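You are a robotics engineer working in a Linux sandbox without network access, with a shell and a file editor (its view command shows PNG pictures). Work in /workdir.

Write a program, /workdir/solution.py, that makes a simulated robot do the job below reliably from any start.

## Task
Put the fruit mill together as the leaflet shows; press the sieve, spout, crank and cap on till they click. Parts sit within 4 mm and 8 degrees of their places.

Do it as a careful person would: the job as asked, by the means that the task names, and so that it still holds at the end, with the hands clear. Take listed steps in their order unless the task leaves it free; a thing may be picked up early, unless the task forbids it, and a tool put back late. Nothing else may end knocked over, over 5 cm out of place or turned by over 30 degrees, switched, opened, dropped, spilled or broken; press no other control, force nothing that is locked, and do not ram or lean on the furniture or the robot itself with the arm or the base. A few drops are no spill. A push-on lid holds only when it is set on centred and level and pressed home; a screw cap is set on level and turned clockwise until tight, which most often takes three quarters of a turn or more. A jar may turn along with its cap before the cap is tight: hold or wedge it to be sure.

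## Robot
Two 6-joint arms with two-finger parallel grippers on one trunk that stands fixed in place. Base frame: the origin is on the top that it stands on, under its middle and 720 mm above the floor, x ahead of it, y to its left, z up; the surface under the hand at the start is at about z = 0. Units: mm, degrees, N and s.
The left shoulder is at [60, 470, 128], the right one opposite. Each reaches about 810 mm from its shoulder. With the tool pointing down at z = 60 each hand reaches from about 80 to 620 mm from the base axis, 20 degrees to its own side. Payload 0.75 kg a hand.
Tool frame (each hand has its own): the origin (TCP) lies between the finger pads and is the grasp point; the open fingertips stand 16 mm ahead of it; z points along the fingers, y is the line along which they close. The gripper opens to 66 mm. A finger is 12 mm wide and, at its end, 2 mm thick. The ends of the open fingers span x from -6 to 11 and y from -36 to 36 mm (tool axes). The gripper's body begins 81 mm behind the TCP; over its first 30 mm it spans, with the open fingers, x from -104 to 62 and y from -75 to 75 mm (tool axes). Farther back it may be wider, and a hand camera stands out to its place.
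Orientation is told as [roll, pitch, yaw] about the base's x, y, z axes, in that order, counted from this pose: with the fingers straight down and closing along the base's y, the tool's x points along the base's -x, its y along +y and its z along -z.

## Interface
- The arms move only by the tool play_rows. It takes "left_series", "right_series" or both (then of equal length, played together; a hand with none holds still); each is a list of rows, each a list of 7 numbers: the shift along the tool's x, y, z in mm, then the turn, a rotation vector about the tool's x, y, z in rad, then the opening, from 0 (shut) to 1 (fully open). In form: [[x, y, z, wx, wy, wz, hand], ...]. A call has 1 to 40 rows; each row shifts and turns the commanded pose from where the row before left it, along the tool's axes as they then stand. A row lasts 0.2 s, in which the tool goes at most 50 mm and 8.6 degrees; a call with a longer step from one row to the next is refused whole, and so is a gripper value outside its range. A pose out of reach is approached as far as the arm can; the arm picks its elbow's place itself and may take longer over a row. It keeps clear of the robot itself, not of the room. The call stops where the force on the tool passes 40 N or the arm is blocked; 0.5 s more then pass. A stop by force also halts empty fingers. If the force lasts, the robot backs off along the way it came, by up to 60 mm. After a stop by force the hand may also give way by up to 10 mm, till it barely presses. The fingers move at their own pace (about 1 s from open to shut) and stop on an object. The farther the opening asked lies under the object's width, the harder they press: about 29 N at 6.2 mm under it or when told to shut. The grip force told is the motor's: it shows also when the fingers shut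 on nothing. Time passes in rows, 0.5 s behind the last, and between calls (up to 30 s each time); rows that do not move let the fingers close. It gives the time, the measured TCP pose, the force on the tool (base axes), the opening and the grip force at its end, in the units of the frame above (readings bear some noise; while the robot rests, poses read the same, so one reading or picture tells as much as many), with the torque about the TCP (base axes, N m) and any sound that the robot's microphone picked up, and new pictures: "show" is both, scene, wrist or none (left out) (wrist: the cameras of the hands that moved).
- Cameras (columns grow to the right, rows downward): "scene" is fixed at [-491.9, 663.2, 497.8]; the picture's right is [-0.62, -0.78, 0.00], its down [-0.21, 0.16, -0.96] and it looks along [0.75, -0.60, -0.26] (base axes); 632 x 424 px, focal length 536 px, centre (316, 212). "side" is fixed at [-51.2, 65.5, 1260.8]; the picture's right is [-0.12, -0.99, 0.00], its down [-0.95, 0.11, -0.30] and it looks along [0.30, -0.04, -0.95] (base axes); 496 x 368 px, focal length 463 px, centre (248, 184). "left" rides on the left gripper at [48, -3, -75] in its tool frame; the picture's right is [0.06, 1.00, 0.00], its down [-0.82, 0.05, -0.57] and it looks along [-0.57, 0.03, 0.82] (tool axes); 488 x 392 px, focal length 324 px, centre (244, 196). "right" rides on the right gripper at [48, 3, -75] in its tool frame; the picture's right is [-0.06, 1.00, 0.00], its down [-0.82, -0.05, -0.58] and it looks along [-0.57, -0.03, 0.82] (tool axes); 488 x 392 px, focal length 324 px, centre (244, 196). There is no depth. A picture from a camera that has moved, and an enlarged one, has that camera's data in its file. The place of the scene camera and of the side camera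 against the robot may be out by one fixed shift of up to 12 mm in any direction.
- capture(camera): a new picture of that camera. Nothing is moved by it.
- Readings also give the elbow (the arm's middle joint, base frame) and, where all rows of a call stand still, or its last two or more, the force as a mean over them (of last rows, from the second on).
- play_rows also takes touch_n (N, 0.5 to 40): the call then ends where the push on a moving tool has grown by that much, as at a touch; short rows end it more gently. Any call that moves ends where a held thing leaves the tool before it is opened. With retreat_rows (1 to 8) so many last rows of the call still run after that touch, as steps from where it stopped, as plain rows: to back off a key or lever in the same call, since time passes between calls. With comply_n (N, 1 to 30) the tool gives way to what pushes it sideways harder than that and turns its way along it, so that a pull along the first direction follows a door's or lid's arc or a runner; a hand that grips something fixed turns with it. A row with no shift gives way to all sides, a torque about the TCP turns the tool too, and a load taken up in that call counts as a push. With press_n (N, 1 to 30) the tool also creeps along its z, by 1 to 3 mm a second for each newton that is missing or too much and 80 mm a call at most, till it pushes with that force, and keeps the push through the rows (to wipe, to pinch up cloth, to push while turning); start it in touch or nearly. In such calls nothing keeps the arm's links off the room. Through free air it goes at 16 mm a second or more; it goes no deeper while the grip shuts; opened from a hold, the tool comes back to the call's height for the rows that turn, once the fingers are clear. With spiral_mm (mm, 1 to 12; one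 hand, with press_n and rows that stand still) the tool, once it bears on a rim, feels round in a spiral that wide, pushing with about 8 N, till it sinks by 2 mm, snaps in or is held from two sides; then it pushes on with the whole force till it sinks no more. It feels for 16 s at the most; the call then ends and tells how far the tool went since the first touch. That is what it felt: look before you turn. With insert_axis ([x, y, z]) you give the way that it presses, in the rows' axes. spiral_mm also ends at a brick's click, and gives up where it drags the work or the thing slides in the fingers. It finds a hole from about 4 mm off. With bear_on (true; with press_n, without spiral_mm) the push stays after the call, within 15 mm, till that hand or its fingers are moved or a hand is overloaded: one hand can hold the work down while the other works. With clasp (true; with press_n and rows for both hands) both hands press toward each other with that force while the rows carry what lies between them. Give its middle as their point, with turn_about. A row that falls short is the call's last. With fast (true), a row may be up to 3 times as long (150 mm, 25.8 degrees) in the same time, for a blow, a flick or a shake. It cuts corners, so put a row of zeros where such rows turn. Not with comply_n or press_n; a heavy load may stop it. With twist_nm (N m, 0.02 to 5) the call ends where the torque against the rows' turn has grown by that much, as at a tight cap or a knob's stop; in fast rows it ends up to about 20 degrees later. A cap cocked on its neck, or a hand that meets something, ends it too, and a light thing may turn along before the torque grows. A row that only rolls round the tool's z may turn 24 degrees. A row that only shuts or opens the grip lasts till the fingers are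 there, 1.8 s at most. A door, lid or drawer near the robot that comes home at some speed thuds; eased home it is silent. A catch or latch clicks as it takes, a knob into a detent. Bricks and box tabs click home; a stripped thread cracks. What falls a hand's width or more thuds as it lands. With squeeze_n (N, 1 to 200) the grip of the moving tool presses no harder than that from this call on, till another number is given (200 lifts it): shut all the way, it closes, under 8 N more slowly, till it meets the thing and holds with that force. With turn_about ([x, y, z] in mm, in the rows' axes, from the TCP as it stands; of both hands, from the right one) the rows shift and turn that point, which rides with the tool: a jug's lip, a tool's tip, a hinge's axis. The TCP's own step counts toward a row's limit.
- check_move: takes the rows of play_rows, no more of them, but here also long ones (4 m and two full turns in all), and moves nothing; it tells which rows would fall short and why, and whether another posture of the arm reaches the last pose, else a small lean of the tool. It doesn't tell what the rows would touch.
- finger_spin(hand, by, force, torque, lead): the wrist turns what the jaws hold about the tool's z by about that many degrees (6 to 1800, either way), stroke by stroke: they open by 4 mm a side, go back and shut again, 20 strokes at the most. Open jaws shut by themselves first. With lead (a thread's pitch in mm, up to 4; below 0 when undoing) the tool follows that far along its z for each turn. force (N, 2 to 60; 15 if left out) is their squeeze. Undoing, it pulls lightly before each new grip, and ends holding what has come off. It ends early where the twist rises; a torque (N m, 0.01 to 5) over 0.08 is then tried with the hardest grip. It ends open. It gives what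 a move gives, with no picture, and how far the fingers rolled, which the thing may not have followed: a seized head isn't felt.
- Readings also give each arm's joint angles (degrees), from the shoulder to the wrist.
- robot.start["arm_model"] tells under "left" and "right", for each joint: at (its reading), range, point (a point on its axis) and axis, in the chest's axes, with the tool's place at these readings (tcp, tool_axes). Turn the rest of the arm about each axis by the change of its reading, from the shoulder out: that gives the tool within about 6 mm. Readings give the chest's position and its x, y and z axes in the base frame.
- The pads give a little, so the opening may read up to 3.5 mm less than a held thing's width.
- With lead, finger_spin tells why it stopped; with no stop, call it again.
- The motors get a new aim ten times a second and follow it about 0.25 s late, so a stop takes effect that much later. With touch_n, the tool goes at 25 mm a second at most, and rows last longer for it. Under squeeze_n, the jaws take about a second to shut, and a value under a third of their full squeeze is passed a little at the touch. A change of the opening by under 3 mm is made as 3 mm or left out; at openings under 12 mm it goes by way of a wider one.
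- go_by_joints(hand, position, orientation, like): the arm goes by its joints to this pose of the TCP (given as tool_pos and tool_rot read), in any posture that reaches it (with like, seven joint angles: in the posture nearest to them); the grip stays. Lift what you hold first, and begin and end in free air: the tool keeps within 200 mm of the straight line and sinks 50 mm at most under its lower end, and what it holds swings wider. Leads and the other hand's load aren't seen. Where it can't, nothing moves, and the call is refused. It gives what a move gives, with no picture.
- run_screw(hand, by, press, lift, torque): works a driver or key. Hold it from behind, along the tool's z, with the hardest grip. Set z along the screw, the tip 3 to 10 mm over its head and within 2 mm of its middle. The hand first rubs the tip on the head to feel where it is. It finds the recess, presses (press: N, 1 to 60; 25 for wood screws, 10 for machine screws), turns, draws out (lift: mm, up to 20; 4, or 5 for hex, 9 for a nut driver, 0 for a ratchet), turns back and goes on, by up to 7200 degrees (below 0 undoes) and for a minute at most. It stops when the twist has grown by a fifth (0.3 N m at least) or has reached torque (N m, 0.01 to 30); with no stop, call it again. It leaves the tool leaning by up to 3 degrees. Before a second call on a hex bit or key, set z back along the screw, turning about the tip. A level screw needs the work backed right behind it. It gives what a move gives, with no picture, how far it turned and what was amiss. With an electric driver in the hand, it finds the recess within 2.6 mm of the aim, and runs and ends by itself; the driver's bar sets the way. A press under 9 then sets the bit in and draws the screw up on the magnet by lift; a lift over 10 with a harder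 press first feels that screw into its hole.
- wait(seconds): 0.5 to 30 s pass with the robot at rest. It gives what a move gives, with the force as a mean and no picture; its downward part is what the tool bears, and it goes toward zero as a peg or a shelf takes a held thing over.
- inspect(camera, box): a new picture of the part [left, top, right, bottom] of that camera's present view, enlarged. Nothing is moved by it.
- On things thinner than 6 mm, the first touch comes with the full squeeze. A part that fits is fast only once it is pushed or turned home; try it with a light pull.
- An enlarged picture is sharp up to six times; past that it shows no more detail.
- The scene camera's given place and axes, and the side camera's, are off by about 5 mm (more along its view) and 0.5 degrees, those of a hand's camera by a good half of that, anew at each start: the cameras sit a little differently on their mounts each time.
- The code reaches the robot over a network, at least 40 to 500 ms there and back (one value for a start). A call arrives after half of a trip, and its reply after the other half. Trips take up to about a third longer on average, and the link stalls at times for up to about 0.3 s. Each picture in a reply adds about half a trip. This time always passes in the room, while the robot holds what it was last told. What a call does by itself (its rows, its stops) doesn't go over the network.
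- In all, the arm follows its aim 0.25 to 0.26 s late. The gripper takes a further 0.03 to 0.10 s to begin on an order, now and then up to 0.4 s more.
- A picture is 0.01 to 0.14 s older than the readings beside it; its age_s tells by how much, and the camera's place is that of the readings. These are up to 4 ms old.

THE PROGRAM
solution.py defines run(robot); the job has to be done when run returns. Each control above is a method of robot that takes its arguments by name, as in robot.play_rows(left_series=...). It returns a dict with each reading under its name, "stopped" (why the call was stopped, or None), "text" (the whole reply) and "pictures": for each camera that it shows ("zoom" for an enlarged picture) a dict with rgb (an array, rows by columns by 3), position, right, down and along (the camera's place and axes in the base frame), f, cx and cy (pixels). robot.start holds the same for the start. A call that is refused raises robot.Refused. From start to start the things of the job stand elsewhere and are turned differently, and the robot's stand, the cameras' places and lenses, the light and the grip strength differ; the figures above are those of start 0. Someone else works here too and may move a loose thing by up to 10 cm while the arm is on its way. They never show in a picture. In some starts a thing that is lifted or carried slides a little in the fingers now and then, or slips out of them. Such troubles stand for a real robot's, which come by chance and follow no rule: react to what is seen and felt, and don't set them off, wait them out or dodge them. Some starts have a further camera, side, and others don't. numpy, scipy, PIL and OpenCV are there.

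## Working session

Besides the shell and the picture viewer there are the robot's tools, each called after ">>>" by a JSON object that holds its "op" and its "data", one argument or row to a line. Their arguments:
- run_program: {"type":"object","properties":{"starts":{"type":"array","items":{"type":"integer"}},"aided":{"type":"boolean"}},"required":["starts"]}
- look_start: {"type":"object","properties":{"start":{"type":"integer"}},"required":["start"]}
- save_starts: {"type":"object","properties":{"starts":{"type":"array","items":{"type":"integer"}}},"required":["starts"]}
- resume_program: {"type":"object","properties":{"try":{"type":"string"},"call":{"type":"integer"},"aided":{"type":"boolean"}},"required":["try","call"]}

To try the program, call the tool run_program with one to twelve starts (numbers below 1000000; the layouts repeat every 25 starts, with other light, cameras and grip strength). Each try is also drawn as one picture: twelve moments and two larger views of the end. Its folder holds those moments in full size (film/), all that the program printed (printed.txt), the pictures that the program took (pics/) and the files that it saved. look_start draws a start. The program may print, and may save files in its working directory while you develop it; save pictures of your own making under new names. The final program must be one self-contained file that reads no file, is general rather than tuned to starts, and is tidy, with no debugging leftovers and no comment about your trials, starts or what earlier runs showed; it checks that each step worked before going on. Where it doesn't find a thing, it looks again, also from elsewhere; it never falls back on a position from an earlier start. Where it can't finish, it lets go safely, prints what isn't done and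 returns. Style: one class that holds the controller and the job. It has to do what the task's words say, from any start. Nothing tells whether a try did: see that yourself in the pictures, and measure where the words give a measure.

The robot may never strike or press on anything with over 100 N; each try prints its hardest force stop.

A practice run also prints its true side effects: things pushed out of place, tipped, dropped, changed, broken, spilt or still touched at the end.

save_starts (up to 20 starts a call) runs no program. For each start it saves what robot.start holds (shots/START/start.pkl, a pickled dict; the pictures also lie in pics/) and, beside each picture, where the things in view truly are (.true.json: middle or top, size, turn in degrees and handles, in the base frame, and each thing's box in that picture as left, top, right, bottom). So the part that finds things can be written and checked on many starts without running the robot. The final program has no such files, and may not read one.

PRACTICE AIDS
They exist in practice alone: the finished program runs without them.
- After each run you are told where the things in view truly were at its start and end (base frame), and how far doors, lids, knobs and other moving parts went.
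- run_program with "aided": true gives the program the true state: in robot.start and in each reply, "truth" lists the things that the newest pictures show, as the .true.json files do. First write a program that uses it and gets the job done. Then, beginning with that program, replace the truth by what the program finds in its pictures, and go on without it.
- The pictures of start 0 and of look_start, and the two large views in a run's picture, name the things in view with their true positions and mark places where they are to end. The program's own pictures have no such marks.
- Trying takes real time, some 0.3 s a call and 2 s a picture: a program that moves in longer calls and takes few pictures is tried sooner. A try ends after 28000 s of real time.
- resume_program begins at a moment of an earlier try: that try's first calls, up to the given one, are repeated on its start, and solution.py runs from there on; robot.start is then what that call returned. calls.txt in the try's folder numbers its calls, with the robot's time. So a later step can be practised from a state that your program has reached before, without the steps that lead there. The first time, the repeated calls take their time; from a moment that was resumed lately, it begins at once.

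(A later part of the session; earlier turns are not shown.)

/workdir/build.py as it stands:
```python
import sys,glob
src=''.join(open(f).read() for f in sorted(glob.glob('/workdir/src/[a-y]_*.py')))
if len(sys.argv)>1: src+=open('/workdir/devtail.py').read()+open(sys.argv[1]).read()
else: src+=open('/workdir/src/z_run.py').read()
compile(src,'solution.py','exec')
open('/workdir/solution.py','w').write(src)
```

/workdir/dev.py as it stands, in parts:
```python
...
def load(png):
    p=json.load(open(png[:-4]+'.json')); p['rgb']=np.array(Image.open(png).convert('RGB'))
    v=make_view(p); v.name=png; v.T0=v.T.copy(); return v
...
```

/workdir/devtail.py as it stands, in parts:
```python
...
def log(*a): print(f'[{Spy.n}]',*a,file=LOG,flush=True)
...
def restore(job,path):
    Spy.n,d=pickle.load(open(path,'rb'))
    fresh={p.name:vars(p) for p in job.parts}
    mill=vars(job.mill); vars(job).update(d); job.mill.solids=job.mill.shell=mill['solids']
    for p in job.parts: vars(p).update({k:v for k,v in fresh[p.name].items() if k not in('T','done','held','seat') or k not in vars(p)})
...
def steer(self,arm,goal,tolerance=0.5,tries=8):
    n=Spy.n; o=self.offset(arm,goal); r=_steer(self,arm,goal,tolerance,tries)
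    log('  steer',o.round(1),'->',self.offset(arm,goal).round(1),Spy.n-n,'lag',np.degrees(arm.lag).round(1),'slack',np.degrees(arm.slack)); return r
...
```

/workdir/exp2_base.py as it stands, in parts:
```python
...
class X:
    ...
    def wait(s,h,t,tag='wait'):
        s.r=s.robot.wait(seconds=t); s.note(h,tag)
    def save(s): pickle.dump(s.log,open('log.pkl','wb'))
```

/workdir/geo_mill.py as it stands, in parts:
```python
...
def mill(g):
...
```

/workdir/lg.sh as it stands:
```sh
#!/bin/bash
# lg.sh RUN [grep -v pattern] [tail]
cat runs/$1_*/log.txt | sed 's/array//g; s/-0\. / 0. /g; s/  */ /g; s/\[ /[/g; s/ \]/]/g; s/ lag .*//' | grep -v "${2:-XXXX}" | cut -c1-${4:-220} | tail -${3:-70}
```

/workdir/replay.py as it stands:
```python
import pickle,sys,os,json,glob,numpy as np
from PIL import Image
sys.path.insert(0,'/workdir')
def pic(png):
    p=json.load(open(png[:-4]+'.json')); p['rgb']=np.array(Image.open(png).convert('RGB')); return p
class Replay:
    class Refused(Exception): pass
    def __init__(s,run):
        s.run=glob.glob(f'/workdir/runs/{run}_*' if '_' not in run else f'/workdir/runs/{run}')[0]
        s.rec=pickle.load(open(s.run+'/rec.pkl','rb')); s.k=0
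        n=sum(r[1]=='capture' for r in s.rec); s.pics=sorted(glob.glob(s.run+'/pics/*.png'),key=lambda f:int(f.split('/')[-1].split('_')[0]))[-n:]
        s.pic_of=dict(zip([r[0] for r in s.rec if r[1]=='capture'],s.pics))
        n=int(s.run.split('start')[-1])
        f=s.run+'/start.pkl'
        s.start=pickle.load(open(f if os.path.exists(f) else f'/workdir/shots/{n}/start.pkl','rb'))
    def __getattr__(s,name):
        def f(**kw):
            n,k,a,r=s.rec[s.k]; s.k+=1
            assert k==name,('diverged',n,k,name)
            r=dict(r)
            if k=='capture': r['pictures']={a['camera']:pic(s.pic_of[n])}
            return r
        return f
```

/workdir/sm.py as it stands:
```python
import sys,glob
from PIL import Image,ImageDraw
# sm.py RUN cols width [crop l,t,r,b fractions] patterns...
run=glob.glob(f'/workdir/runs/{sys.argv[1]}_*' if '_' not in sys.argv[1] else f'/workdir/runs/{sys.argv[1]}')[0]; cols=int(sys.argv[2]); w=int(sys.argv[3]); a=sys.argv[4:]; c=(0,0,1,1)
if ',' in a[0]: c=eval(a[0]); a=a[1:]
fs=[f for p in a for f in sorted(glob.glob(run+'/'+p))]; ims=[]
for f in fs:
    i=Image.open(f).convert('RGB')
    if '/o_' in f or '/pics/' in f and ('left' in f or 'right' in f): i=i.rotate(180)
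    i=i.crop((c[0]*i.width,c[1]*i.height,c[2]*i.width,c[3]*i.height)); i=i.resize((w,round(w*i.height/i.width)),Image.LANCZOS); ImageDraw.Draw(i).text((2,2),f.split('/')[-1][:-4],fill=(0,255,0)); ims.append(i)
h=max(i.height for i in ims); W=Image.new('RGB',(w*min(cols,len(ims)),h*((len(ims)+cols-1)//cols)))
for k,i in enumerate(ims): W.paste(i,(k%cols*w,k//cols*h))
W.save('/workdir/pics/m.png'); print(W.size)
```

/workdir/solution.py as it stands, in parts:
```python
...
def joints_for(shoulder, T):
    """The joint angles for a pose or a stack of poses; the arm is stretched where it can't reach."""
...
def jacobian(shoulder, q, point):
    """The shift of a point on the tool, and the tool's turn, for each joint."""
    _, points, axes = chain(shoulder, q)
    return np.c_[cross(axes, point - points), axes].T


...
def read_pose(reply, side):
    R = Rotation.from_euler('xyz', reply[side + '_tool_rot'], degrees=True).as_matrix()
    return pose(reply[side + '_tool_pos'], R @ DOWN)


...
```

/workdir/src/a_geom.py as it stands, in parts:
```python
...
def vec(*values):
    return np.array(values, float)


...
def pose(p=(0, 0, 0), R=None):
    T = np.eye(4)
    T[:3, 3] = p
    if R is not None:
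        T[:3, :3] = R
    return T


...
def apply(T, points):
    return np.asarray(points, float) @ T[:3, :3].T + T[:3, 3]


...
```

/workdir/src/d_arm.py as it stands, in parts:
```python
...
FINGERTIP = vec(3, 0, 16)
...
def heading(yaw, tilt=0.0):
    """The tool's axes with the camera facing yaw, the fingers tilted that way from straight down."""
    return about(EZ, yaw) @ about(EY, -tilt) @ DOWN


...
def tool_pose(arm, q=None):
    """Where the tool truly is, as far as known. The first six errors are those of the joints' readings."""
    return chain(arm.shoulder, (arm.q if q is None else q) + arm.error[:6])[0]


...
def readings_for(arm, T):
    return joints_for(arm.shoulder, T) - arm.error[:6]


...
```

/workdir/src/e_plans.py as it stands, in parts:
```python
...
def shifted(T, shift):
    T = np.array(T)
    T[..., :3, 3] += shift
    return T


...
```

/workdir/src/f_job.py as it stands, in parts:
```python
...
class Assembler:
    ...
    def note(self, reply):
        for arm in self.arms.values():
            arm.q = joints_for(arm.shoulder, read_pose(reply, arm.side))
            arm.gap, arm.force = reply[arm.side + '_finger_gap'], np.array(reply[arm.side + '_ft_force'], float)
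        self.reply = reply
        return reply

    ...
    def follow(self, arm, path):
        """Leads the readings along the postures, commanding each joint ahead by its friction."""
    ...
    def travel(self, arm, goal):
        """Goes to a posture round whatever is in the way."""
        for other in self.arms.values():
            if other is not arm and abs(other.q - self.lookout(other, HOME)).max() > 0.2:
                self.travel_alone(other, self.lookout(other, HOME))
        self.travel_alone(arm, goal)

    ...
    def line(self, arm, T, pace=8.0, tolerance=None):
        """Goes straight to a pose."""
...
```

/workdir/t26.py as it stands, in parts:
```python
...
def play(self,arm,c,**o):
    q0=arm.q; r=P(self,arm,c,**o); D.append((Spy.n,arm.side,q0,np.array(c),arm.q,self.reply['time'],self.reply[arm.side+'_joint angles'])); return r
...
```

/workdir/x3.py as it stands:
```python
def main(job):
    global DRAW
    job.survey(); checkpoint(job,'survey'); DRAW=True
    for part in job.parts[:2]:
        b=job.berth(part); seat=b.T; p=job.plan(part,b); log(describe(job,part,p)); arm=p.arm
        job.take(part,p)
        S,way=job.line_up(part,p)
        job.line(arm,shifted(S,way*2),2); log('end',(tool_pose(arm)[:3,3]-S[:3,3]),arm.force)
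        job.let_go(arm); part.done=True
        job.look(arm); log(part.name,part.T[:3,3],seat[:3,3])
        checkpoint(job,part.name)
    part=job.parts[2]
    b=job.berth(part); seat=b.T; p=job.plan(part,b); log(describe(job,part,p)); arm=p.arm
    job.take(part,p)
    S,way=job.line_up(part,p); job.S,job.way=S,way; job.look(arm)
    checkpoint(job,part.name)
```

View /workdir/pics/leaf.png

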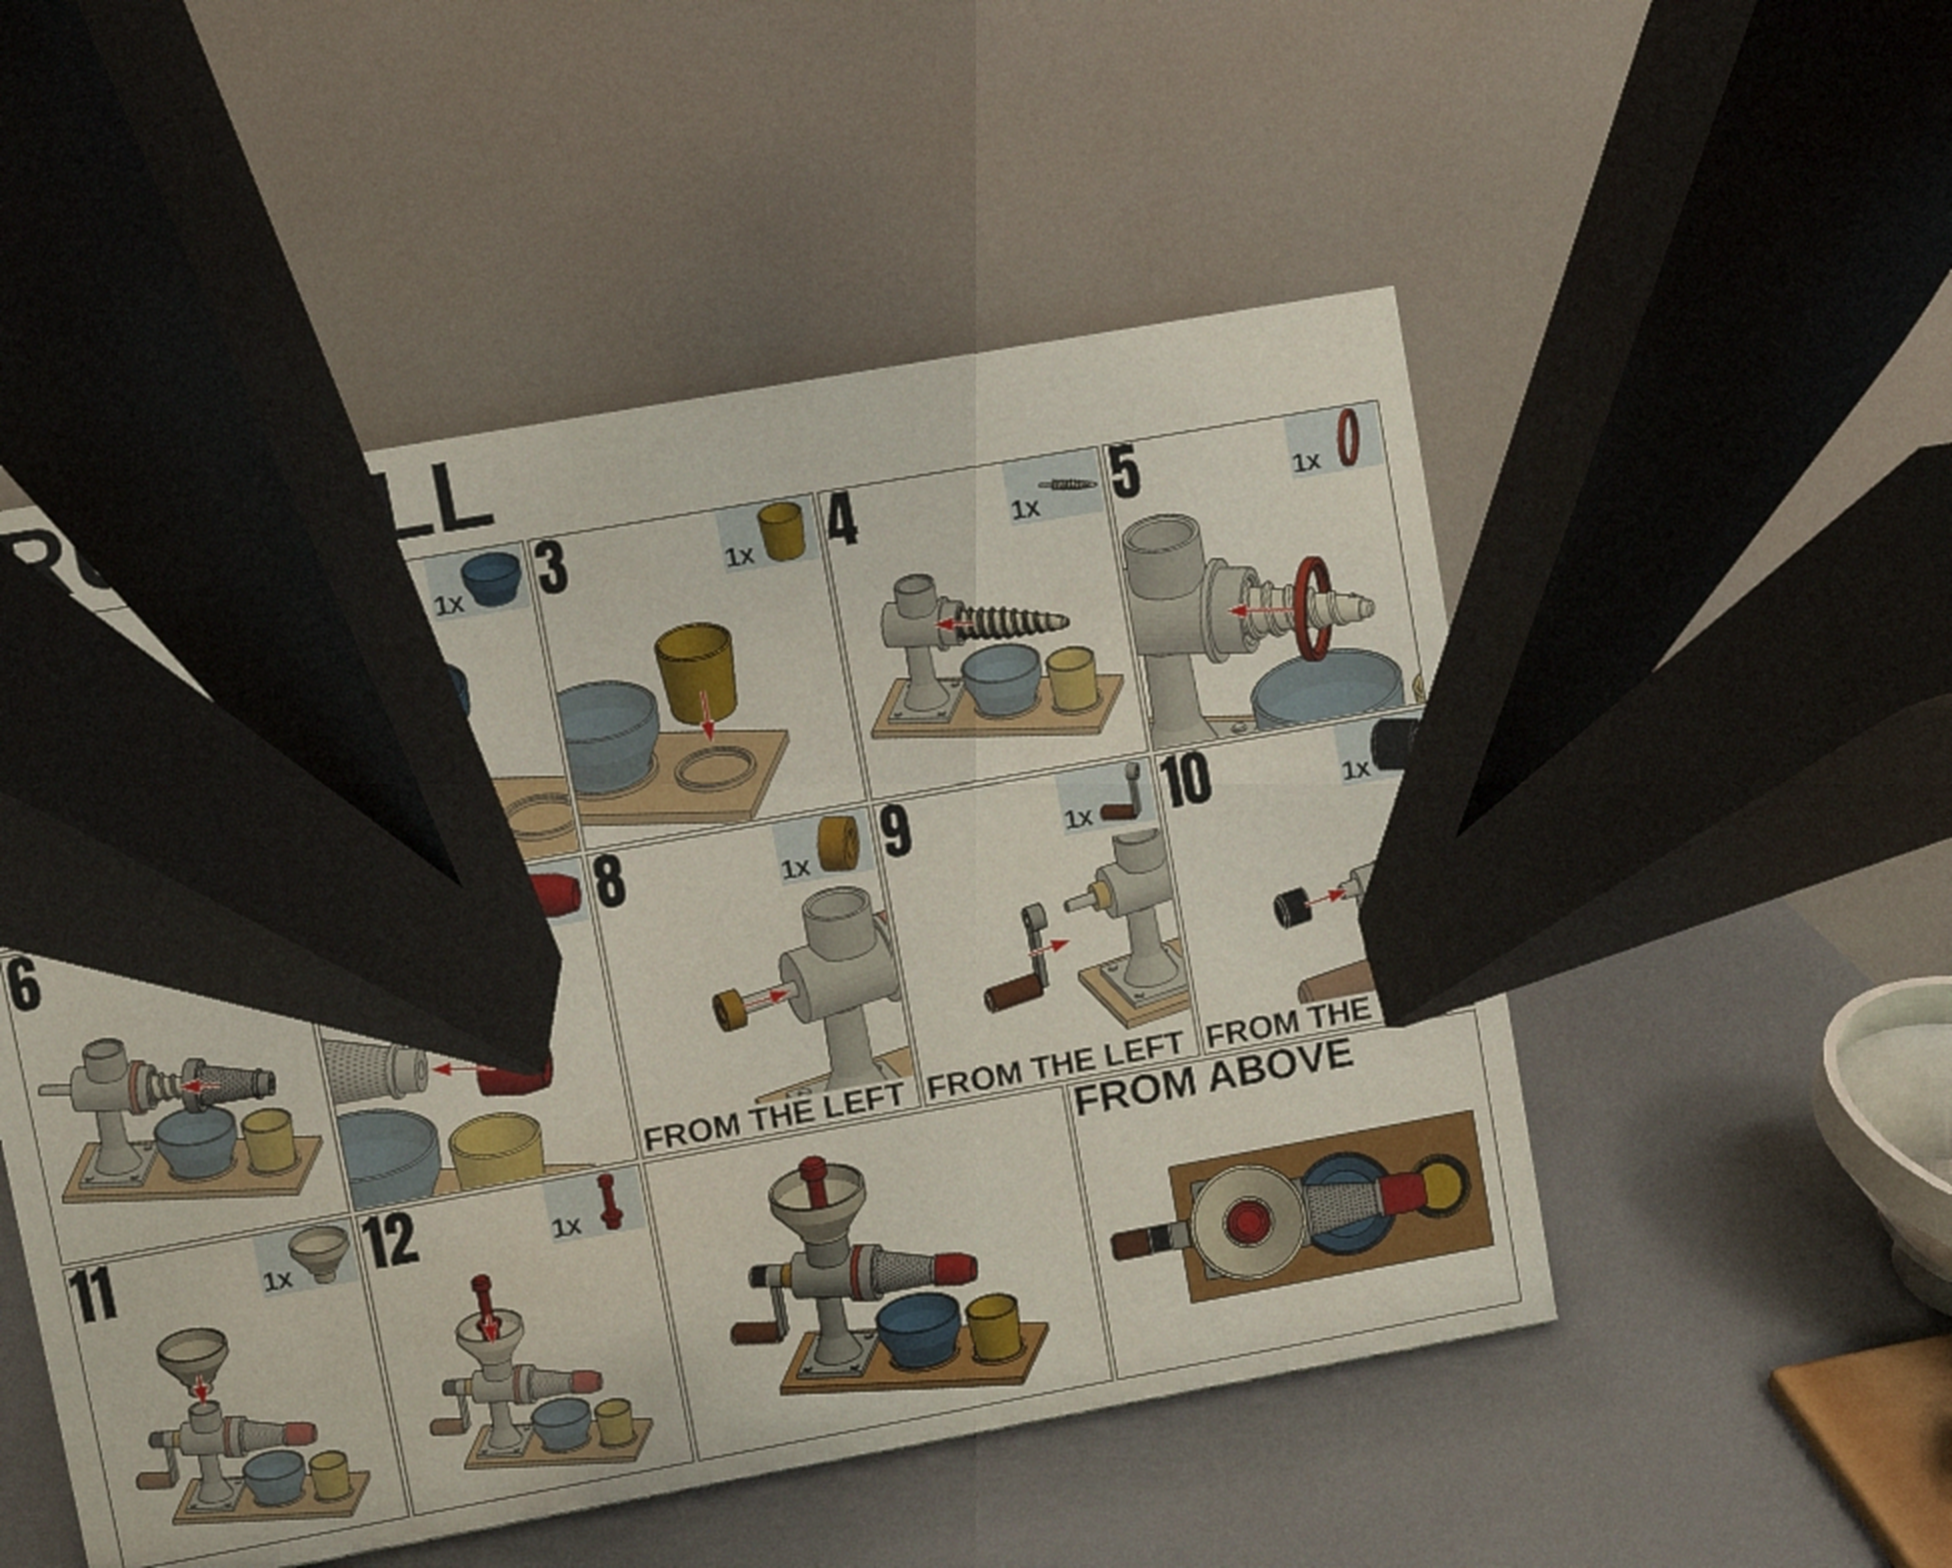

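```bash
cd /workdir && python3 sm.py 021 3 460 's_*' && python3 - <<'E'
import json,glob
d=json.load(open(glob.glob('/workdir/shots/4/pics/*side*.true.json')[0]))
print(d.keys())
for t in d['things']:
    print(t['name'],{k:v for k,v in t.items() if k not in('name','box','centre','size','yaw','tilt','foot_top_z')}) if len(t)>7 else None
E
```

```text
(1380, 740)
dict_keys(['time_s', 'things'])
```

```bash
cd /workdir && ls runs/019_start4 runs/020_start4 | tr '\n' ' '; ./lg.sh 019 steer 14; ./lg.sh 020 XXXX 30;  ./lg.sh 021 XXXX 12
```

```text
runs/019_start4: calls.txt ck_auger.pkl film film.png log.txt o_0160_auger.jpg o_0160_mill.jpg o_0180_auger.jpg o_0180_mill.jpg o_0184_auger.jpg o_0187_rack.jpg o_0187_seal.jpg o_0194_rack.jpg o_0194_seal.jpg o_0206_seal.jpg pics printed.txt rec.pkl solution.py start.pkl  runs/020_start4: calls.txt film film.png log.txt o_0187_rack.jpg o_0187_seal.jpg o_0193_rack.jpg o_0193_seal.jpg pics printed.txt rec.pkl s_0204_held.jpg solution.py start.pkl [206] Traceback (most recent call last):
 File "solution.py", line 1565, in run
 try: main(job)
 ~~~~^^^^^
 File "solution.py", line 1605, in main
 S,way=job.line_up(part,p); job.S,job.way=S,way; job.look(arm)
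 ~~~~~~~~~~~^^^^^^^^
 File "solution.py", line 1506, in line_up
 self.check_load(arm, self.look(arm), 12)
 ~~~~~~~~~~~~~~~^^^^^^^^^^^^^^^^^^^^^^^^^
 File "solution.py", line 1485, in check_load
 raise Trouble(f'the {part.name} is not in the fingers')
<run_path>.Trouble: the seal is not in the fingers

[184] seal: right cost 6.0 g0.0 w55.6 d4.0 pick z[0. 0.5 -0.9] x[-0.1 -0.9 -0.5] put z[0. 0.5 -0.9] x[0. -0.9 -0.5]
[185] grip 66.0 -> 65.6 0.1
[187] match rack 0.43 94 [-0.3 -0.4 -0.1] [0. 0.1 0.]
[187] match seal 0.5 202 [0.2 0. -0.5] [-0.3 0. -0.1]
[192] steer [-2.6 1.8 -7.5] -> [0.8 0.3 2.] 4
[193] match rack 0.37 90 [0.4 0.1 0.] [0. 0. 0.]
[193] match seal 0.47 202 [-0.1 0. 0.1] [0.1 0. -0.1]
[201] steer [0.7 0.5 0.2] -> [0. 0.4 -0.5] 7
[202] grip 51.0 -> 51.1 1.4
[205] Traceback (most recent call last):
 File "solution.py", line 1565, in run
 try: main(job)
 ~~~~^^^^^
 File "solution.py", line 1598, in main
 S,way=job.line_up(part,p); snap(job,arm,'before')
 ~~~~~~~~~~~^^^^^^^^
 File "solution.py", line 1508, in line_up
 self.travel(arm, readings_for(arm, shifted(S, berth.entry)))
 ~~~~~~~~~~~^^^^^^^^^^^^^^^^^^^^^^^^^^^^^^^^^^^^^^^^^^^^^^^^^
 File "solution.py", line 1294, in travel
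 self.travel_alone(arm, goal)
 ~~~~~~~~~~~~~~~~~^^^^^^^^^^^
 File "solution.py", line 1299, in travel_alone
 raise Trouble(f'no free way for the {arm.side} arm')
<run_path>.Trouble: no free way for the right arm

[203] steer [-1.6 2.2 3.3] -> [-2. -0.4 -1.8] 9
[204] grip 49 -> 48.8 0.9
[206] 48.6 0.2
[209] match mill 0.33 561 [0.6 -1.1 0.6] [0.1 0. -0.2]
[213] steer [2.7 1.7 2.1] -> [0.1 0. -0.3] 3
[214] match mill 0.34 401 [0.4 -0.7 0.3] [0.1 -0.1 -0.2]
[224] steer [0.1 0.9 -0.4] -> [0.4 0.2 -2.2] 9
[225] 48.6 0.1
[226] 15 at [14.3 -0.2 0.6] rot [0.1 -0.1 0.1] aim [-1.4 -0.3 0.9] F [4. -8. -0.] gap 48.6
[228] 11 at [10.1 -1. 1.1] rot [0.1 -0.1 0.1] aim [-1.2 0.6 0.4] F [4. -7. 0.] gap 48.6
[230] 7 at [6.5 -1.2 1.4] rot [0.1 -0.1 0.1] aim [-1.6 0.7 0.1] F [4. -7. -1.] gap 48.6
[232] grip 62.6 -> 62.6 0.1
```

```bash
cd /workdir && python3 - <<'E'
from PIL import Image
import glob
fs=['runs/019_start4/o_0194_seal.jpg','runs/019_start4/o_0206_seal.jpg']
W=Image.new('RGB',(1200,480))
for k,f in enumerate(fs):
    W.paste(Image.open(f).rotate(180).resize((600,480)),(600*k,0))
W.save('pics/m.png')
E
```

```text
(no output)
```

View /workdir/pics/m.png

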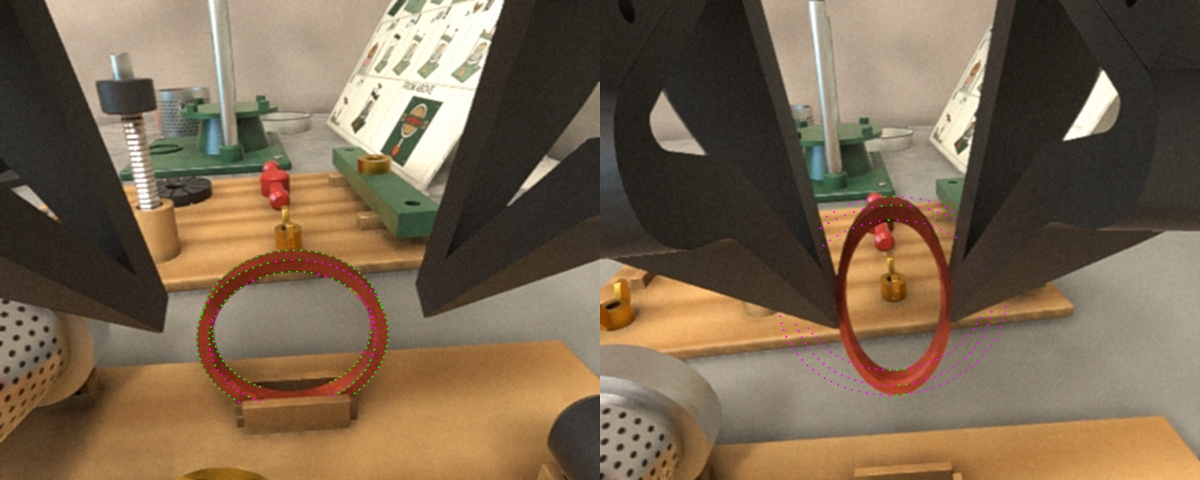

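```bash
cd /workdir && python3 build.py x3.py && python3 t25.py seal crank 2>&1 | tail -20
```

```text
bowl: right cost 1.3 g0.0 w3.2 d9.0 pick z[ 0.  0. -1.] x[-0.8 -0.6  0. ] put z[ 0.  0. -1.] x[ 0. -1.  0.] 0.1
cup: right cost 1.7 g0.0 w49.8 d8.0 pick z[ 0.  0. -1.] x[-0.2  1.   0. ] put z[ 0.  0. -1.] x[ 0. -1. -0.] 0.1
auger: right cost 3.3 g1.2 w29 d8.0 pick z[ 0.   0.3 -0.9] x[-0.1 -0.9 -0.3] put z[ 0.   0.3 -0.9] x[ 0.  -0.9 -0.3] 0.1
seal: no plan 0.0
     right [-4.  -4.5  5.3 28.1 34.2] [324.2 138.8 130.   14. ] 92
     right [ 1.5  1.  30.2 43.5  6.6 16.1] [ 369.8 -221.6  125.7    0.9] 5
sieve: right cost 3.1 g0.0 w39.8 d8.0 pick z[ 0.   0.5 -0.9] x[-0.1 -0.9 -0.5] put z[ 0.   0.5 -0.9] x[ 0.  -0.9 -0.5] 0.2
spout: right cost 3.3 g1.2 w31.2 d6.0 pick z[ 0.   0.3 -0.9] x[-0.1 -0.9 -0.3] put z[ 0.   0.3 -0.9] x[ 0.  -0.9 -0.3] 0.1
collar: left cost 10.4 g1.8 w23.4 d1.5 pick z[ 0.  -0.5 -0.9] x[ 0.1  0.9 -0.5] put z[ 0.3 -0.5 -0.8] x[ 0.2  0.9 -0.5] 0.2
crank: no plan 0.0
     left [-99. -99. -99. -99. -99.] [389.1 -31.9  37.9   3.7] 40
     left [-99. -99. -99. -99. -99. -99.] [ 231.5 -125.3  -24.3   27. ] 113
cap: left cost 11.5 g1.8 w21.2 d1.5 pick z[ 0.1 -0.5 -0.9] x[ 0.2  0.9 -0.5] put z[ 0.1 -0.5 -0.9] x[ 0.1  0.9 -0.5] 0.2
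hopper: right cost 0.8 g0.0 w3.6 d7.5 pick z[ 0.  0. -1.] x[-0.2  1.   0. ] put z[ 0.  0. -1.] x[0.3 0.9 0. ] 0.1
pusher: right cost 0.7 g0.0 w24.6 d6.0 pick z[ 0.  0. -1.] x[-0.9  0.3  0. ] put z[ 0.  0. -1.] x[0. 1. 0.] 0.1
```

```bash
cd /workdir && cat > x7.py <<'E'
def main(job):
    restore(job,'/workdir/runs/019_start4/ck_auger.pkl')
    arm=job.arms['right']; D=[]
    T=pose(apply(job.mill.T,vec(130,0,190)),heading(90,25))
    job.travel(arm,readings_for(arm,T))
    q0=arm.q.copy(); c0=q0+arm.lag
    def go(c,tag,n=1):
        job.play(arm,[c]*n); D.append((tag,np.degrees(c-c0),np.degrees(arm.q-q0),job.reply['right_joint angles'],arm.force.copy(),job.reply['time']))
    for k in range(10): go(c0,'still')
    for j,top,step in((0,0.5,0.05),(1,1.4,0.1),(2,0.9,0.07),(3,0.6,0.06),(4,0.8,0.07)):
        n=int(top/step)
        for k in list(range(1,n))+list(range(n,-n,-1))+list(range(-n,1)):
            go(c0+np.eye(6)[j]*np.radians(k*step),j)
    pickle.dump(D,open('D.pkl','wb'))
E
python3 build.py x7.py
```

```text
(no output)
```

>>> {"op": "resume_program", "data": {
  "try": "019_start4",
  "call": 184
}}

```text
start 4: the program ran to its end; ended at 490 s after 235 calls; force stops 0; side effects: none; picture: runs/022_start4/film.png
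truly, at the start (base frame, mm): pulp bowl middle [256.0, -447.0, 24.0], turned 40.0 degrees; peel cup middle [472.0, -374.0, 26.0], turned -40.0 degrees; auger middle [228.0, 12.0, 40.0], turned -100.0 degrees; mill seal middle [404.0, 73.0, 40.0], turned -17.0 degrees; brass collar middle [385.0, 19.0, 40.0], turned -129.0 degrees; hopper middle [206.0, -304.0, 37.0], turned -111.0 degrees; pusher middle [490.0, -277.0, 49.0], turned 127.0 degrees; cone sieve middle [312.0, 56.0, 40.0], turned 84.0 degrees; peel spout middle [304.0, -45.0, 40.0], turned 84.0 degrees; crank middle [431.0, -59.0, 41.0], turned -4.0 degrees; crank cap middle [465.0, 23.0, 40.0], turned 89.0 degrees; leaflet middle [634.0, 502.0, 133.0], turned -90.0 degrees; press handle middle [415.0, 312.0, 17.0], turned -90.0 degrees; hopper holder middle [425.0, -505.0, 11.0], turned -90.0 degrees; drain disc middle [330.0, 322.0, 13.0], turned -90.0 degrees; washer middle [245.0, 332.0, 19.0], turned -90.0 degrees
truly, at the end (base frame, mm): pulp bowl middle [356.0, -266.0, 32.0], turned 93.0 degrees; peel cup middle [357.0, -343.0, 34.0], turned -50.0 degrees; auger middle [355.0, -205.0, 104.0], turned -94.0 degrees; mill seal middle [404.0, 73.0, 40.0], turned -103.0 degrees; brass collar middle [385.0, 19.0, 40.0], turned -92.0 degrees; hopper middle [206.0, -304.0, 37.0], turned -111.0 degrees; pusher middle [490.0, -277.0, 49.0], turned 127.0 degrees; cone sieve middle [312.0, 56.0, 40.0], turned 86.0 degrees; peel spout middle [304.0, -45.0, 40.0], turned 86.0 degrees; crank middle [431.0, -59.0, 41.0], turned -4.0 degrees; crank cap middle [465.0, 23.0, 40.0], turned 85.0 degrees; hopper holder middle [425.0, -505.0, 11.0], turned -90.0 degrees; leaflet middle [634.0, -210.0, 133.0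], turned -90.0 degrees; washer middle [245.0, 332.0, 19.0], turned -90.0 degrees; drain disc middle [330.0, 322.0, 13.0], turned -90.0 degrees; drying rack middle [356.0, 2.0, 17.0], turned -94.0 degrees
calls 419 real 60
```

```bash
cd /workdir && cat > /tmp/p.py <<'E'
import pickle,numpy as np,cv2
np.set_printoptions(precision=2,suppress=True,linewidth=200)
D=pickle.load(open('runs/022_start4/D.pkl','rb'))
print(np.array([d[2] for d in D if d[0]=='still']))
im=np.full((330,1400,3),255,np.uint8)
for j in range(5):
    c=np.array([d[1][j] for d in D if d[0]==j]); q=np.array([d[2] for d in D if d[0]==j]); s=125/abs(c).max()
    P=np.c_[140+280*j+c*s,165-q[:,j]*s].astype(np.int32)
    cv2.line(im,(15+280*j,290),(265+280*j,40),(200,200,200)); cv2.polylines(im,[P],False,(255,0,0)); [cv2.circle(im,tuple(map(int,p)),2,(0,0,255),-1) for p in P]
    cv2.putText(im,f'j{j} +-{abs(c).max():.2f}',(280*j+10,20),0,0.5,(0,0,0)); print(j,'sd of steps of others',np.diff(q,axis=0).std(0))
cv2.imwrite('pics/m.png',im); print(np.diff([d[5] for d in D])[:10])
E
python3 /tmp/p.py
```

```text
[[-0.23  0.06 -0.08  0.01  0.13 -0.02]
 [-0.3   0.05 -0.06  0.12  0.15 -0.12]
 [-0.29 -0.02 -0.01  0.11  0.05 -0.1 ]
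 [-0.29 -0.   -0.02  0.11  0.06 -0.1 ]
 [-0.29 -0.01 -0.04  0.1   0.07 -0.09]
 [-0.29 -0.01 -0.06  0.1   0.09 -0.08]
 [-0.3   0.   -0.09  0.1   0.11 -0.08]
 [-0.3   0.   -0.09  0.1   0.11 -0.08]
 [-0.29 -0.01 -0.07  0.1   0.11 -0.07]
 [-0.29 -0.01 -0.07  0.1   0.11 -0.07]]
0 sd of steps of others [0.08 0.03 0.04 0.05 0.06 0.07]
1 sd of steps of others [0.06 0.05 0.04 0.04 0.06 0.08]
2 sd of steps of others [0.05 0.03 0.07 0.05 0.06 0.06]
3 sd of steps of others [0.05 0.02 0.04 0.15 0.04 0.13]
4 sd of steps of others [0.04 0.03 0.03 0.04 0.13 0.07]
[0.9 0.8 0.8 1.  0.8 0.8 0.8 0.8 0.8 0.8]
```

View /workdir/pics/m.png

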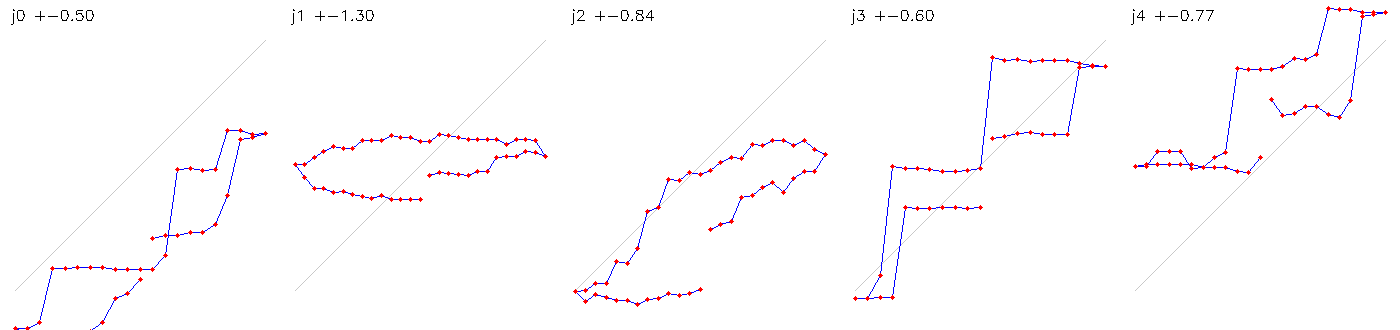

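```bash
cd /workdir && cat > /tmp/p.py <<'E'
import os,sys; sys.path.insert(0,'/workdir'); os.chdir('/tmp'); exec(open('/workdir/solution.py').read())
D=pickle.load(open('/workdir/runs/022_start4/D.pkl','rb')); R=pickle.load(open('/workdir/runs/022_start4/rec.pkl','rb'))[-len(D):]
sh=vec(60,-470,128); tau=[]
for r in R:
    r=r[3]; T=read_pose(r,'right'); q=joints_for(sh,T); J=jacobian(sh,q,T[:3,3]); tau.append(J.T@np.r_[r['right_ft_force'],1000*np.array(r['right_torque'])]/1000)
tau=np.array(tau); print(np.degrees(q)); print(R[-1][3]['text'][:900])
im=np.full((330,1400,3),255,np.uint8)
for j in range(5):
    m=np.array([d[0]==j for d in D]); e=np.array([d[1][j]-d[2][j] for d in D])[m]; t=tau[m,j]
    k=np.polyfit(e,t,1); print(j,k,'Nm/deg; resid',(t-np.polyval(k,e)).std().round(3),'range',t.min().round(2),t.max().round(2))
    P=np.c_[140+280*j+(e-e.mean())*125/abs(e-e.mean()).max(),165-(t-t.mean())*125/abs(t-t.mean()).max()].astype(np.int32); cv2.polylines(im,[P],False,(255,0,0)); [cv2.circle(im,tuple(map(int,p)),2,(0,0,255),-1) for p in P]
cv2.imwrite('/workdir/pics/m.png',im)
E
python3 /tmp/p.py
```

```text
[ 13.88  -9.42 110.97  27.12  72.96 -83.81]
time: 489.7
left_tool_pos: [293.1, 470.9, 337.6]
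left_tool_rot: [-0.9, -1.3, 0.5]
left_ft_force: [0.2, -0.3, -0.4]
left_torque: [0.02, 0.0, -0.02]
left_finger_gap: 66.0
left_gripper_force: 0.1
left_joint angles: [-0.9, -20.9, 0.0, 89.9, 1.0, 109.8, -0.2]
left_elbow: [9.1, 469.1, 430.0]
right_tool_pos: [356.9, -307.0, 195.5]
right_tool_rot: [-1.0, -26.8, 91.1]
right_ft_force: [2.9, 0.7, 1.5]
right_torque: [0.02, -0.12, -0.04]
right_finger_gap: 38.6
right_gripper_force: 0.1
right_joint angles: [13.9, -9.4, 0.0, 110.9, 27.1, 72.9, -83.9]
right_elbow: [70.1, -468.1, 434.1]
right joints allow a turn about the tool's z of: [260.0, -90.0]
chest position: [-0.1, 0.0, 128.0]
chest axes: [[1.0, 0.0, 0.0], [0.0, 1.0, 0.0], [0.0, 0.0, 1.0]]
0 [-0.93  0.38] Nm/deg; resid 0.24 range -0.68 0.62
1 [-0.65  0.04] Nm/deg; resid 0.267 range -0.87 1.21
2 [-4.79  2.15] Nm/deg; resid 0.793 range -2.22 2.95
3 [-0.44  0.  ] Nm/deg; resid 0.174 range -0.33 0.35
4 [-0.83 -0.32] Nm/deg; resid 0.244 range -0.74 0.61
```

View /workdir/pics/m.png

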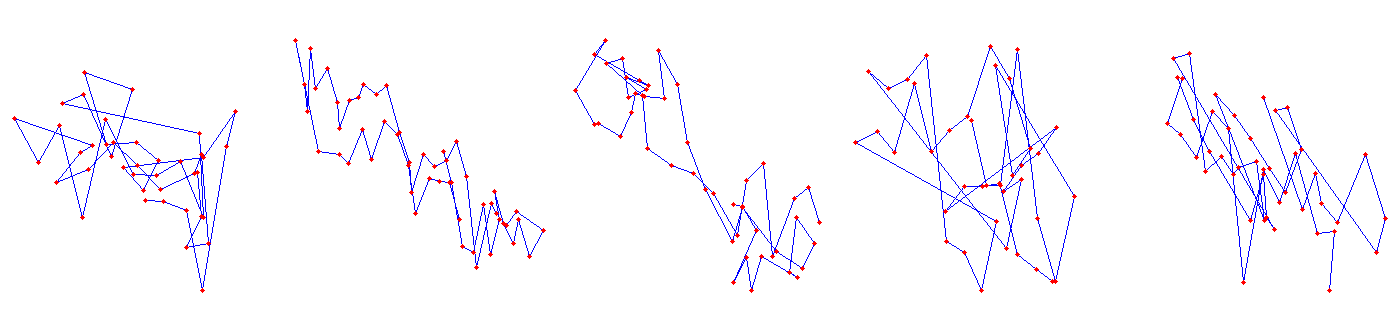

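```bash
cd /workdir && cat >> /tmp/p.py <<'E'
im=np.full((600,1400,3),255,np.uint8)
for j in range(5):
    c=np.array([d[1][j] for d in D]); q=np.array([d[2][j] for d in D]); t=-tau[:,j]; x=np.arange(len(D))*1400/len(D)
    for y,col in((c*45,(160,160,160)),(q*45,(255,0,0)),((t-t.mean())*45/abs(t-t.mean()).max(),(0,0,255))):
        cv2.polylines(im,[np.c_[x,60+120*j-y].astype(np.int32)],False,col)
cv2.imwrite('/workdir/pics/m.png',im); print(tau[:10].T)
E
python3 /tmp/p.py | tail -6
```

```text
[[ 0.17 -0.1   0.03 -0.03 -0.19  0.04 -0.16 -0.01  0.25 -0.04]
 [-0.11  0.43  0.26  0.17  0.39  0.12  0.1   0.42  0.37  0.46]
 [-0.33  0.05  0.05 -0.09 -0.09 -0.25 -0.03 -0.13  0.05  0.12]
 [ 0.07 -0.14 -0.06 -0.08 -0.16 -0.02 -0.12 -0.06  0.04 -0.09]
 [-0.11 -0.2  -0.09 -0.15 -0.25 -0.21 -0.08 -0.35 -0.11 -0.17]
 [-0.06 -0.03 -0.03 -0.01 -0.05 -0.04 -0.01 -0.03 -0.04  0.01]]
```

View /workdir/pics/m.png

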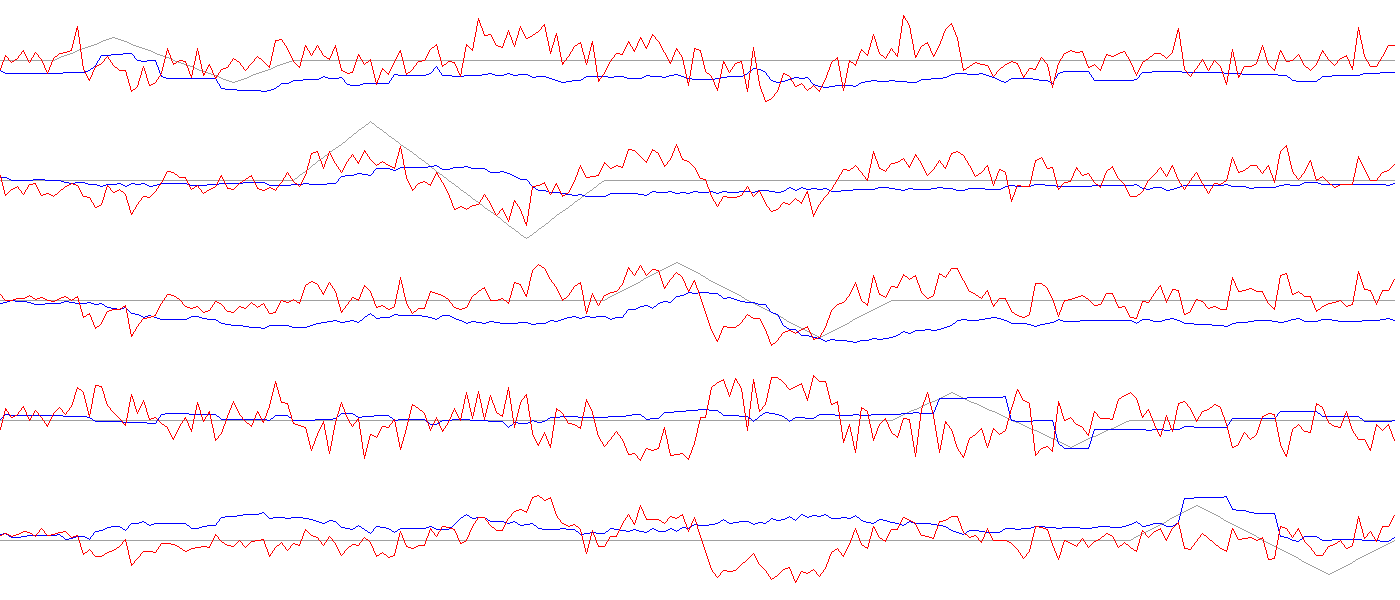

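```bash
cd /workdir && cat > x7.py <<'E'
def main(job):
    restore(job,'/workdir/runs/019_start4/ck_auger.pkl')
    arm=job.arms['right']; D=[]; R=job.mill.T[:3,:3]
    T=pose(apply(job.mill.T,vec(80,0,190)),heading(90,25)); way=-R[:,0]
    job.travel(arm,readings_for(arm,T)); job.steer(arm,readings_for(arm,T),1.0)
    def err(G): return (apply(tool_pose(arm),FINGERTIP)-apply(G,FINGERTIP))@R
    def rec(tag,G): log(tag,err(G).round(1),np.degrees(arm.q-readings_for(arm,G)).round(2))
    def run(a,b,pace,off=0):
        n=int(abs(a-b)/pace); job.follow(arm,readings_for(arm,np.array([shifted(T,way*d+off) for d in np.linspace(a,b,n+1)[1:]])))
    for pace in (2,6):
        for end in (0,0,0,0,-4,-2,2,4):
            run(0,-24,6); run(-24,end,pace); rec(f'run {pace} {end}',shifted(T,way*end))
    # ring-down
    for amp in (1.0,2.0):
      for off in ((0,0,0),(0,1,0),(0,1,1),(0,0,1),(0,-1,1),(0,-1,-1),(0,0,0)):
        G=shifted(T,R@vec(*off)); q=readings_for(arm,G); n=6
        job.play(arm,[q+arm.lag+(-1)**k*(1-k/n)*amp*np.radians([0.6,1.3,0.7,0.6,0.7,0.6])*[1,1,-1,1,1,1] for k in range(n+1) for _ in range(2)]); rec(f'ring {amp} {off}',G)
    q=readings_for(arm,T)
    for j in (0,1,2,4):
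        c=q+arm.lag+np.eye(6)[j]*np.radians(1.5 if j==1 else 0.7); job.play(arm,[c]); rec(f'step {j}',T)
        job.note(job.robot.wait(seconds=10)); rec('wait',T)
        job.play(arm,[c]*10); rec('still',T)
        job.play(arm,[q+arm.lag]); rec('back',T)
E
python3 build.py x7.py
```

```text
(no output)
```

>>> {"op": "resume_program", "data": {
  "try": "019_start4",
  "call": 184
}}

```text
start 4: the program ran to its end; ended at 474 s after 66 calls; force stops 0; side effects: none; picture: runs/023_start4/film.png
truly, at the start (base frame, mm): pulp bowl middle [256.0, -447.0, 24.0], turned 40.0 degrees; peel cup middle [472.0, -374.0, 26.0], turned -40.0 degrees; auger middle [228.0, 12.0, 40.0], turned -100.0 degrees; mill seal middle [404.0, 73.0, 40.0], turned -17.0 degrees; brass collar middle [385.0, 19.0, 40.0], turned -129.0 degrees; hopper middle [206.0, -304.0, 37.0], turned -111.0 degrees; pusher middle [490.0, -277.0, 49.0], turned 127.0 degrees; cone sieve middle [312.0, 56.0, 40.0], turned 84.0 degrees; peel spout middle [304.0, -45.0, 40.0], turned 84.0 degrees; crank middle [431.0, -59.0, 41.0], turned -4.0 degrees; crank cap middle [465.0, 23.0, 40.0], turned 89.0 degrees; leaflet middle [634.0, 502.0, 133.0], turned -90.0 degrees; press handle middle [415.0, 312.0, 17.0], turned -90.0 degrees; hopper holder middle [425.0, -505.0, 11.0], turned -90.0 degrees; drain disc middle [330.0, 322.0, 13.0], turned -90.0 degrees; washer middle [245.0, 332.0, 19.0], turned -90.0 degrees
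truly, at the end (base frame, mm): pulp bowl middle [356.0, -266.0, 32.0], turned 93.0 degrees; peel cup middle [357.0, -343.0, 34.0], turned -50.0 degrees; auger middle [355.0, -205.0, 104.0], turned -94.0 degrees; mill seal middle [404.0, 73.0, 40.0], turned -103.0 degrees; brass collar middle [385.0, 19.0, 40.0], turned -92.0 degrees; hopper middle [206.0, -304.0, 37.0], turned -111.0 degrees; pusher middle [490.0, -277.0, 49.0], turned 127.0 degrees; cone sieve middle [312.0, 56.0, 40.0], turned 86.0 degrees; peel spout middle [304.0, -45.0, 40.0], turned 86.0 degrees; crank middle [431.0, -59.0, 41.0], turned -4.0 degrees; crank cap middle [465.0, 23.0, 40.0], turned 85.0 degrees; leaflet middle [634.0, -210.0, 133.0], turned -90.0 degrees; hopper holder middle [425.0, -505.0, 11.0], turned -90.0 degrees; drying rack middle [356.0, 2.0, 17.0], turned -94.0 degrees; washer middle [245.0, 332.0, 19.0], turned -90.0 degrees; drain disc middle [330.0, 322.0, 13.0], turned -90.0 degrees
calls 250 real 48
```

```bash
cd /workdir && ./lg.sh 023
```

```text
[188] steer [0.6 -0.7 0.7] -> [-0.5 1. -0.7] 3
[190] run 2 0 [0.6 1.6 0.7] [-0.32 -0.08 0.06 0.3 -0.28 -0.4]
[192] run 2 0 [0.4 0.5 1.7] [-0.22 -0.26 0.07 0.27 -0.1 -0.14]
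[194] run 2 0 [-1.3 1.6 1.4] [0.13 0.16 -0.43 -0.07 -0.03 0.14]
[196] run 2 0 [-1.5 1.3 1.6] [0.06 0.09 -0.33 0.15 -0.06 0.35]
[198] run 2 -4 [-0.8 2. 2.] [-0.11 0.23 -0.56 0.18 0.21 0.05]
[200] run 2 -2 [-1.1 2.2 2.] [-0.14 0.1 -0.36 0.35 -0.11 -0.25]
[202] run 2 2 [-2.1 1.7 3.] [0.05 0.06 -0.51 0.3 -0.03 0.37]
[204] run 2 4 [-2.4 2. 2.9] [0.02 0.1 -0.51 0.41 -0.1 0.1]
[206] run 6 0 [-1.3 1.4 2.5] [-0.19 -0.18 -0.06 0.63 -0.33 -0.31]
[208] run 6 0 [-0.6 2.7 2.8] [-0.39 -0.02 -0.29 0.64 -0.18 -0.46]
[210] run 6 0 [-2.3 1.3 3.2] [-0.01 -0.18 -0.19 0.57 -0.34 0.02]
[212] run 6 0 [-1.1 1.6 1.6] [-0.19 -0.1 0. 0.55 -0.42 0.01]
[214] run 6 -4 [-2.4 2.2 1.8] [-0.03 0.13 -0.29 0.54 -0.36 0.11]
[216] run 6 -2 [-3.4 3.3 2.4] [0.12 0.36 -0.69 0.39 -0.27 0.18]
[218] run 6 2 [-1.7 3.1 2.9] [-0.19 0.15 -0.53 0.51 -0.17 0.31]
[220] run 6 4 [-1.8 0.7 3.] [0.02 -0.19 -0.21 0.4 -0.15 0.36]
[221] ring 1.0 (0, 0, 0) [-2.8 0.7 2.1] [0.23 0. -0.27 0.32 -0.21 0.36]
[222] ring 1.0 (0, 1, 0) [-2.1 2.8 2.1] [-0.04 0.33 -0.64 0.36 -0.02 0.03]
[223] ring 1.0 (0, 1, 1) [-1.9 2.7 3.5] [0.02 0.18 -0.77 0.16 0.09 0.37]
[224] ring 1.0 (0, 0, 1) [-3.1 2.3 3.] [0.11 0.21 -0.64 0.39 -0.1 0.22]
[225] ring 1.0 (0, -1, 1) [-3.1 0.6 4.6] [0.22 -0.11 -0.61 0.35 0.16 0.53]
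[226] ring 1.0 (0, -1, -1) [-2.7 2.2 2.3] [0.1 0.24 -0.57 0.33 -0.09 0.44]
[227] ring 1.0 (0, 0, 0) [-3.2 2.3 2.8] [0.18 0.08 -0.46 0.34 -0.36 0.27]
[228] ring 2.0 (0, 0, 0) [-2. 3.2 3.7] [-0.04 0.04 -0.59 0.3 -0.24 0.42]
[229] ring 2.0 (0, 1, 0) [-1.7 2. 3.8] [0.01 -0.06 -0.54 0.24 -0.02 0.33]
[230] ring 2.0 (0, 1, 1) [-2.7 1.4 3.] [0.11 0.02 -0.44 0.4 -0.11 0.21]
[231] ring 2.0 (0, 0, 1) [-1.6 2.2 2.3] [0. 0.12 -0.47 0.2 -0.12 0.24]
[232] ring 2.0 (0, -1, 1) [-1.6 2.4 2.8] [-0.08 -0.04 -0.33 0.36 -0.31 0.12]
[233] ring 2.0 (0, -1, -1) [-2.5 1.3 2.4] [0.22 -0.01 -0.35 0.17 -0.24 0.53]
[234] ring 2.0 (0, 0, 0) [-3.3 1.2 3.2] [0.23 -0.01 -0.44 0.36 -0.18 0.25]
[235] step 0 [-4.5 0.9 3.2] [0.46 0. -0.45 0.33 -0.3 0.11]
[236] wait [-5.1 -0.1 2.5] [0.62 -0.08 -0.23 0.35 -0.45 0.09]
[237] still [-5.1 -0.2 2.5] [0.62 -0.09 -0.21 0.35 -0.46 0.1]
[238] back [-2.1 2. 2.8] [-0.07 -0.11 -0.19 0.58 -0.43 -0.16]
[239] step 1 [-2.1 2.1 -0.5] [-0.05 0.45 -0.26 0.5 -0.26 -0.06]
[240] wait [-1.8 2.2 -1.6] [-0.07 0.69 -0.37 0.39 -0.07 0.]
[241] still [-1.8 2.3 -1.8] [-0.08 0.72 -0.36 0.39 -0.1 -0.02]
[242] back [-1.8 2.2 -1.7] [-0.08 0.72 -0.38 0.4 -0.03 -0.11]
[243] step 2 [-1.2 0.6 -3.8] [-0.06 0.66 0.07 0.42 -0.16 -0.08]
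[244] wait [-0.4 -1.4 -4.5] [-0.11 0.43 0.47 0.5 -0.09 -0.23]
[245] still [-0.4 -1.6 -4.3] [-0.07 0.32 0.54 0.47 -0.18 -0.17]
[246] back [-0.6 -0.8 -3.4] [-0.07 0.37 0.32 0.42 -0.11 0.11]
[247] step 4 [0. -2.3 -2.3] [-0.14 0.35 0.07 0.41 0.66 0.16]
[248] wait [-0.1 -1.2 1.] [-0.22 0.21 -0.36 0.46 0.91 0.04]
[249] still [0. -1. 1.4] [-0.25 0.23 -0.45 0.45 0.99 0.05]
[250] back [-0.9 1.7 2.1] [-0.23 0.24 -0.53 0.46 0.31 0.09]
```

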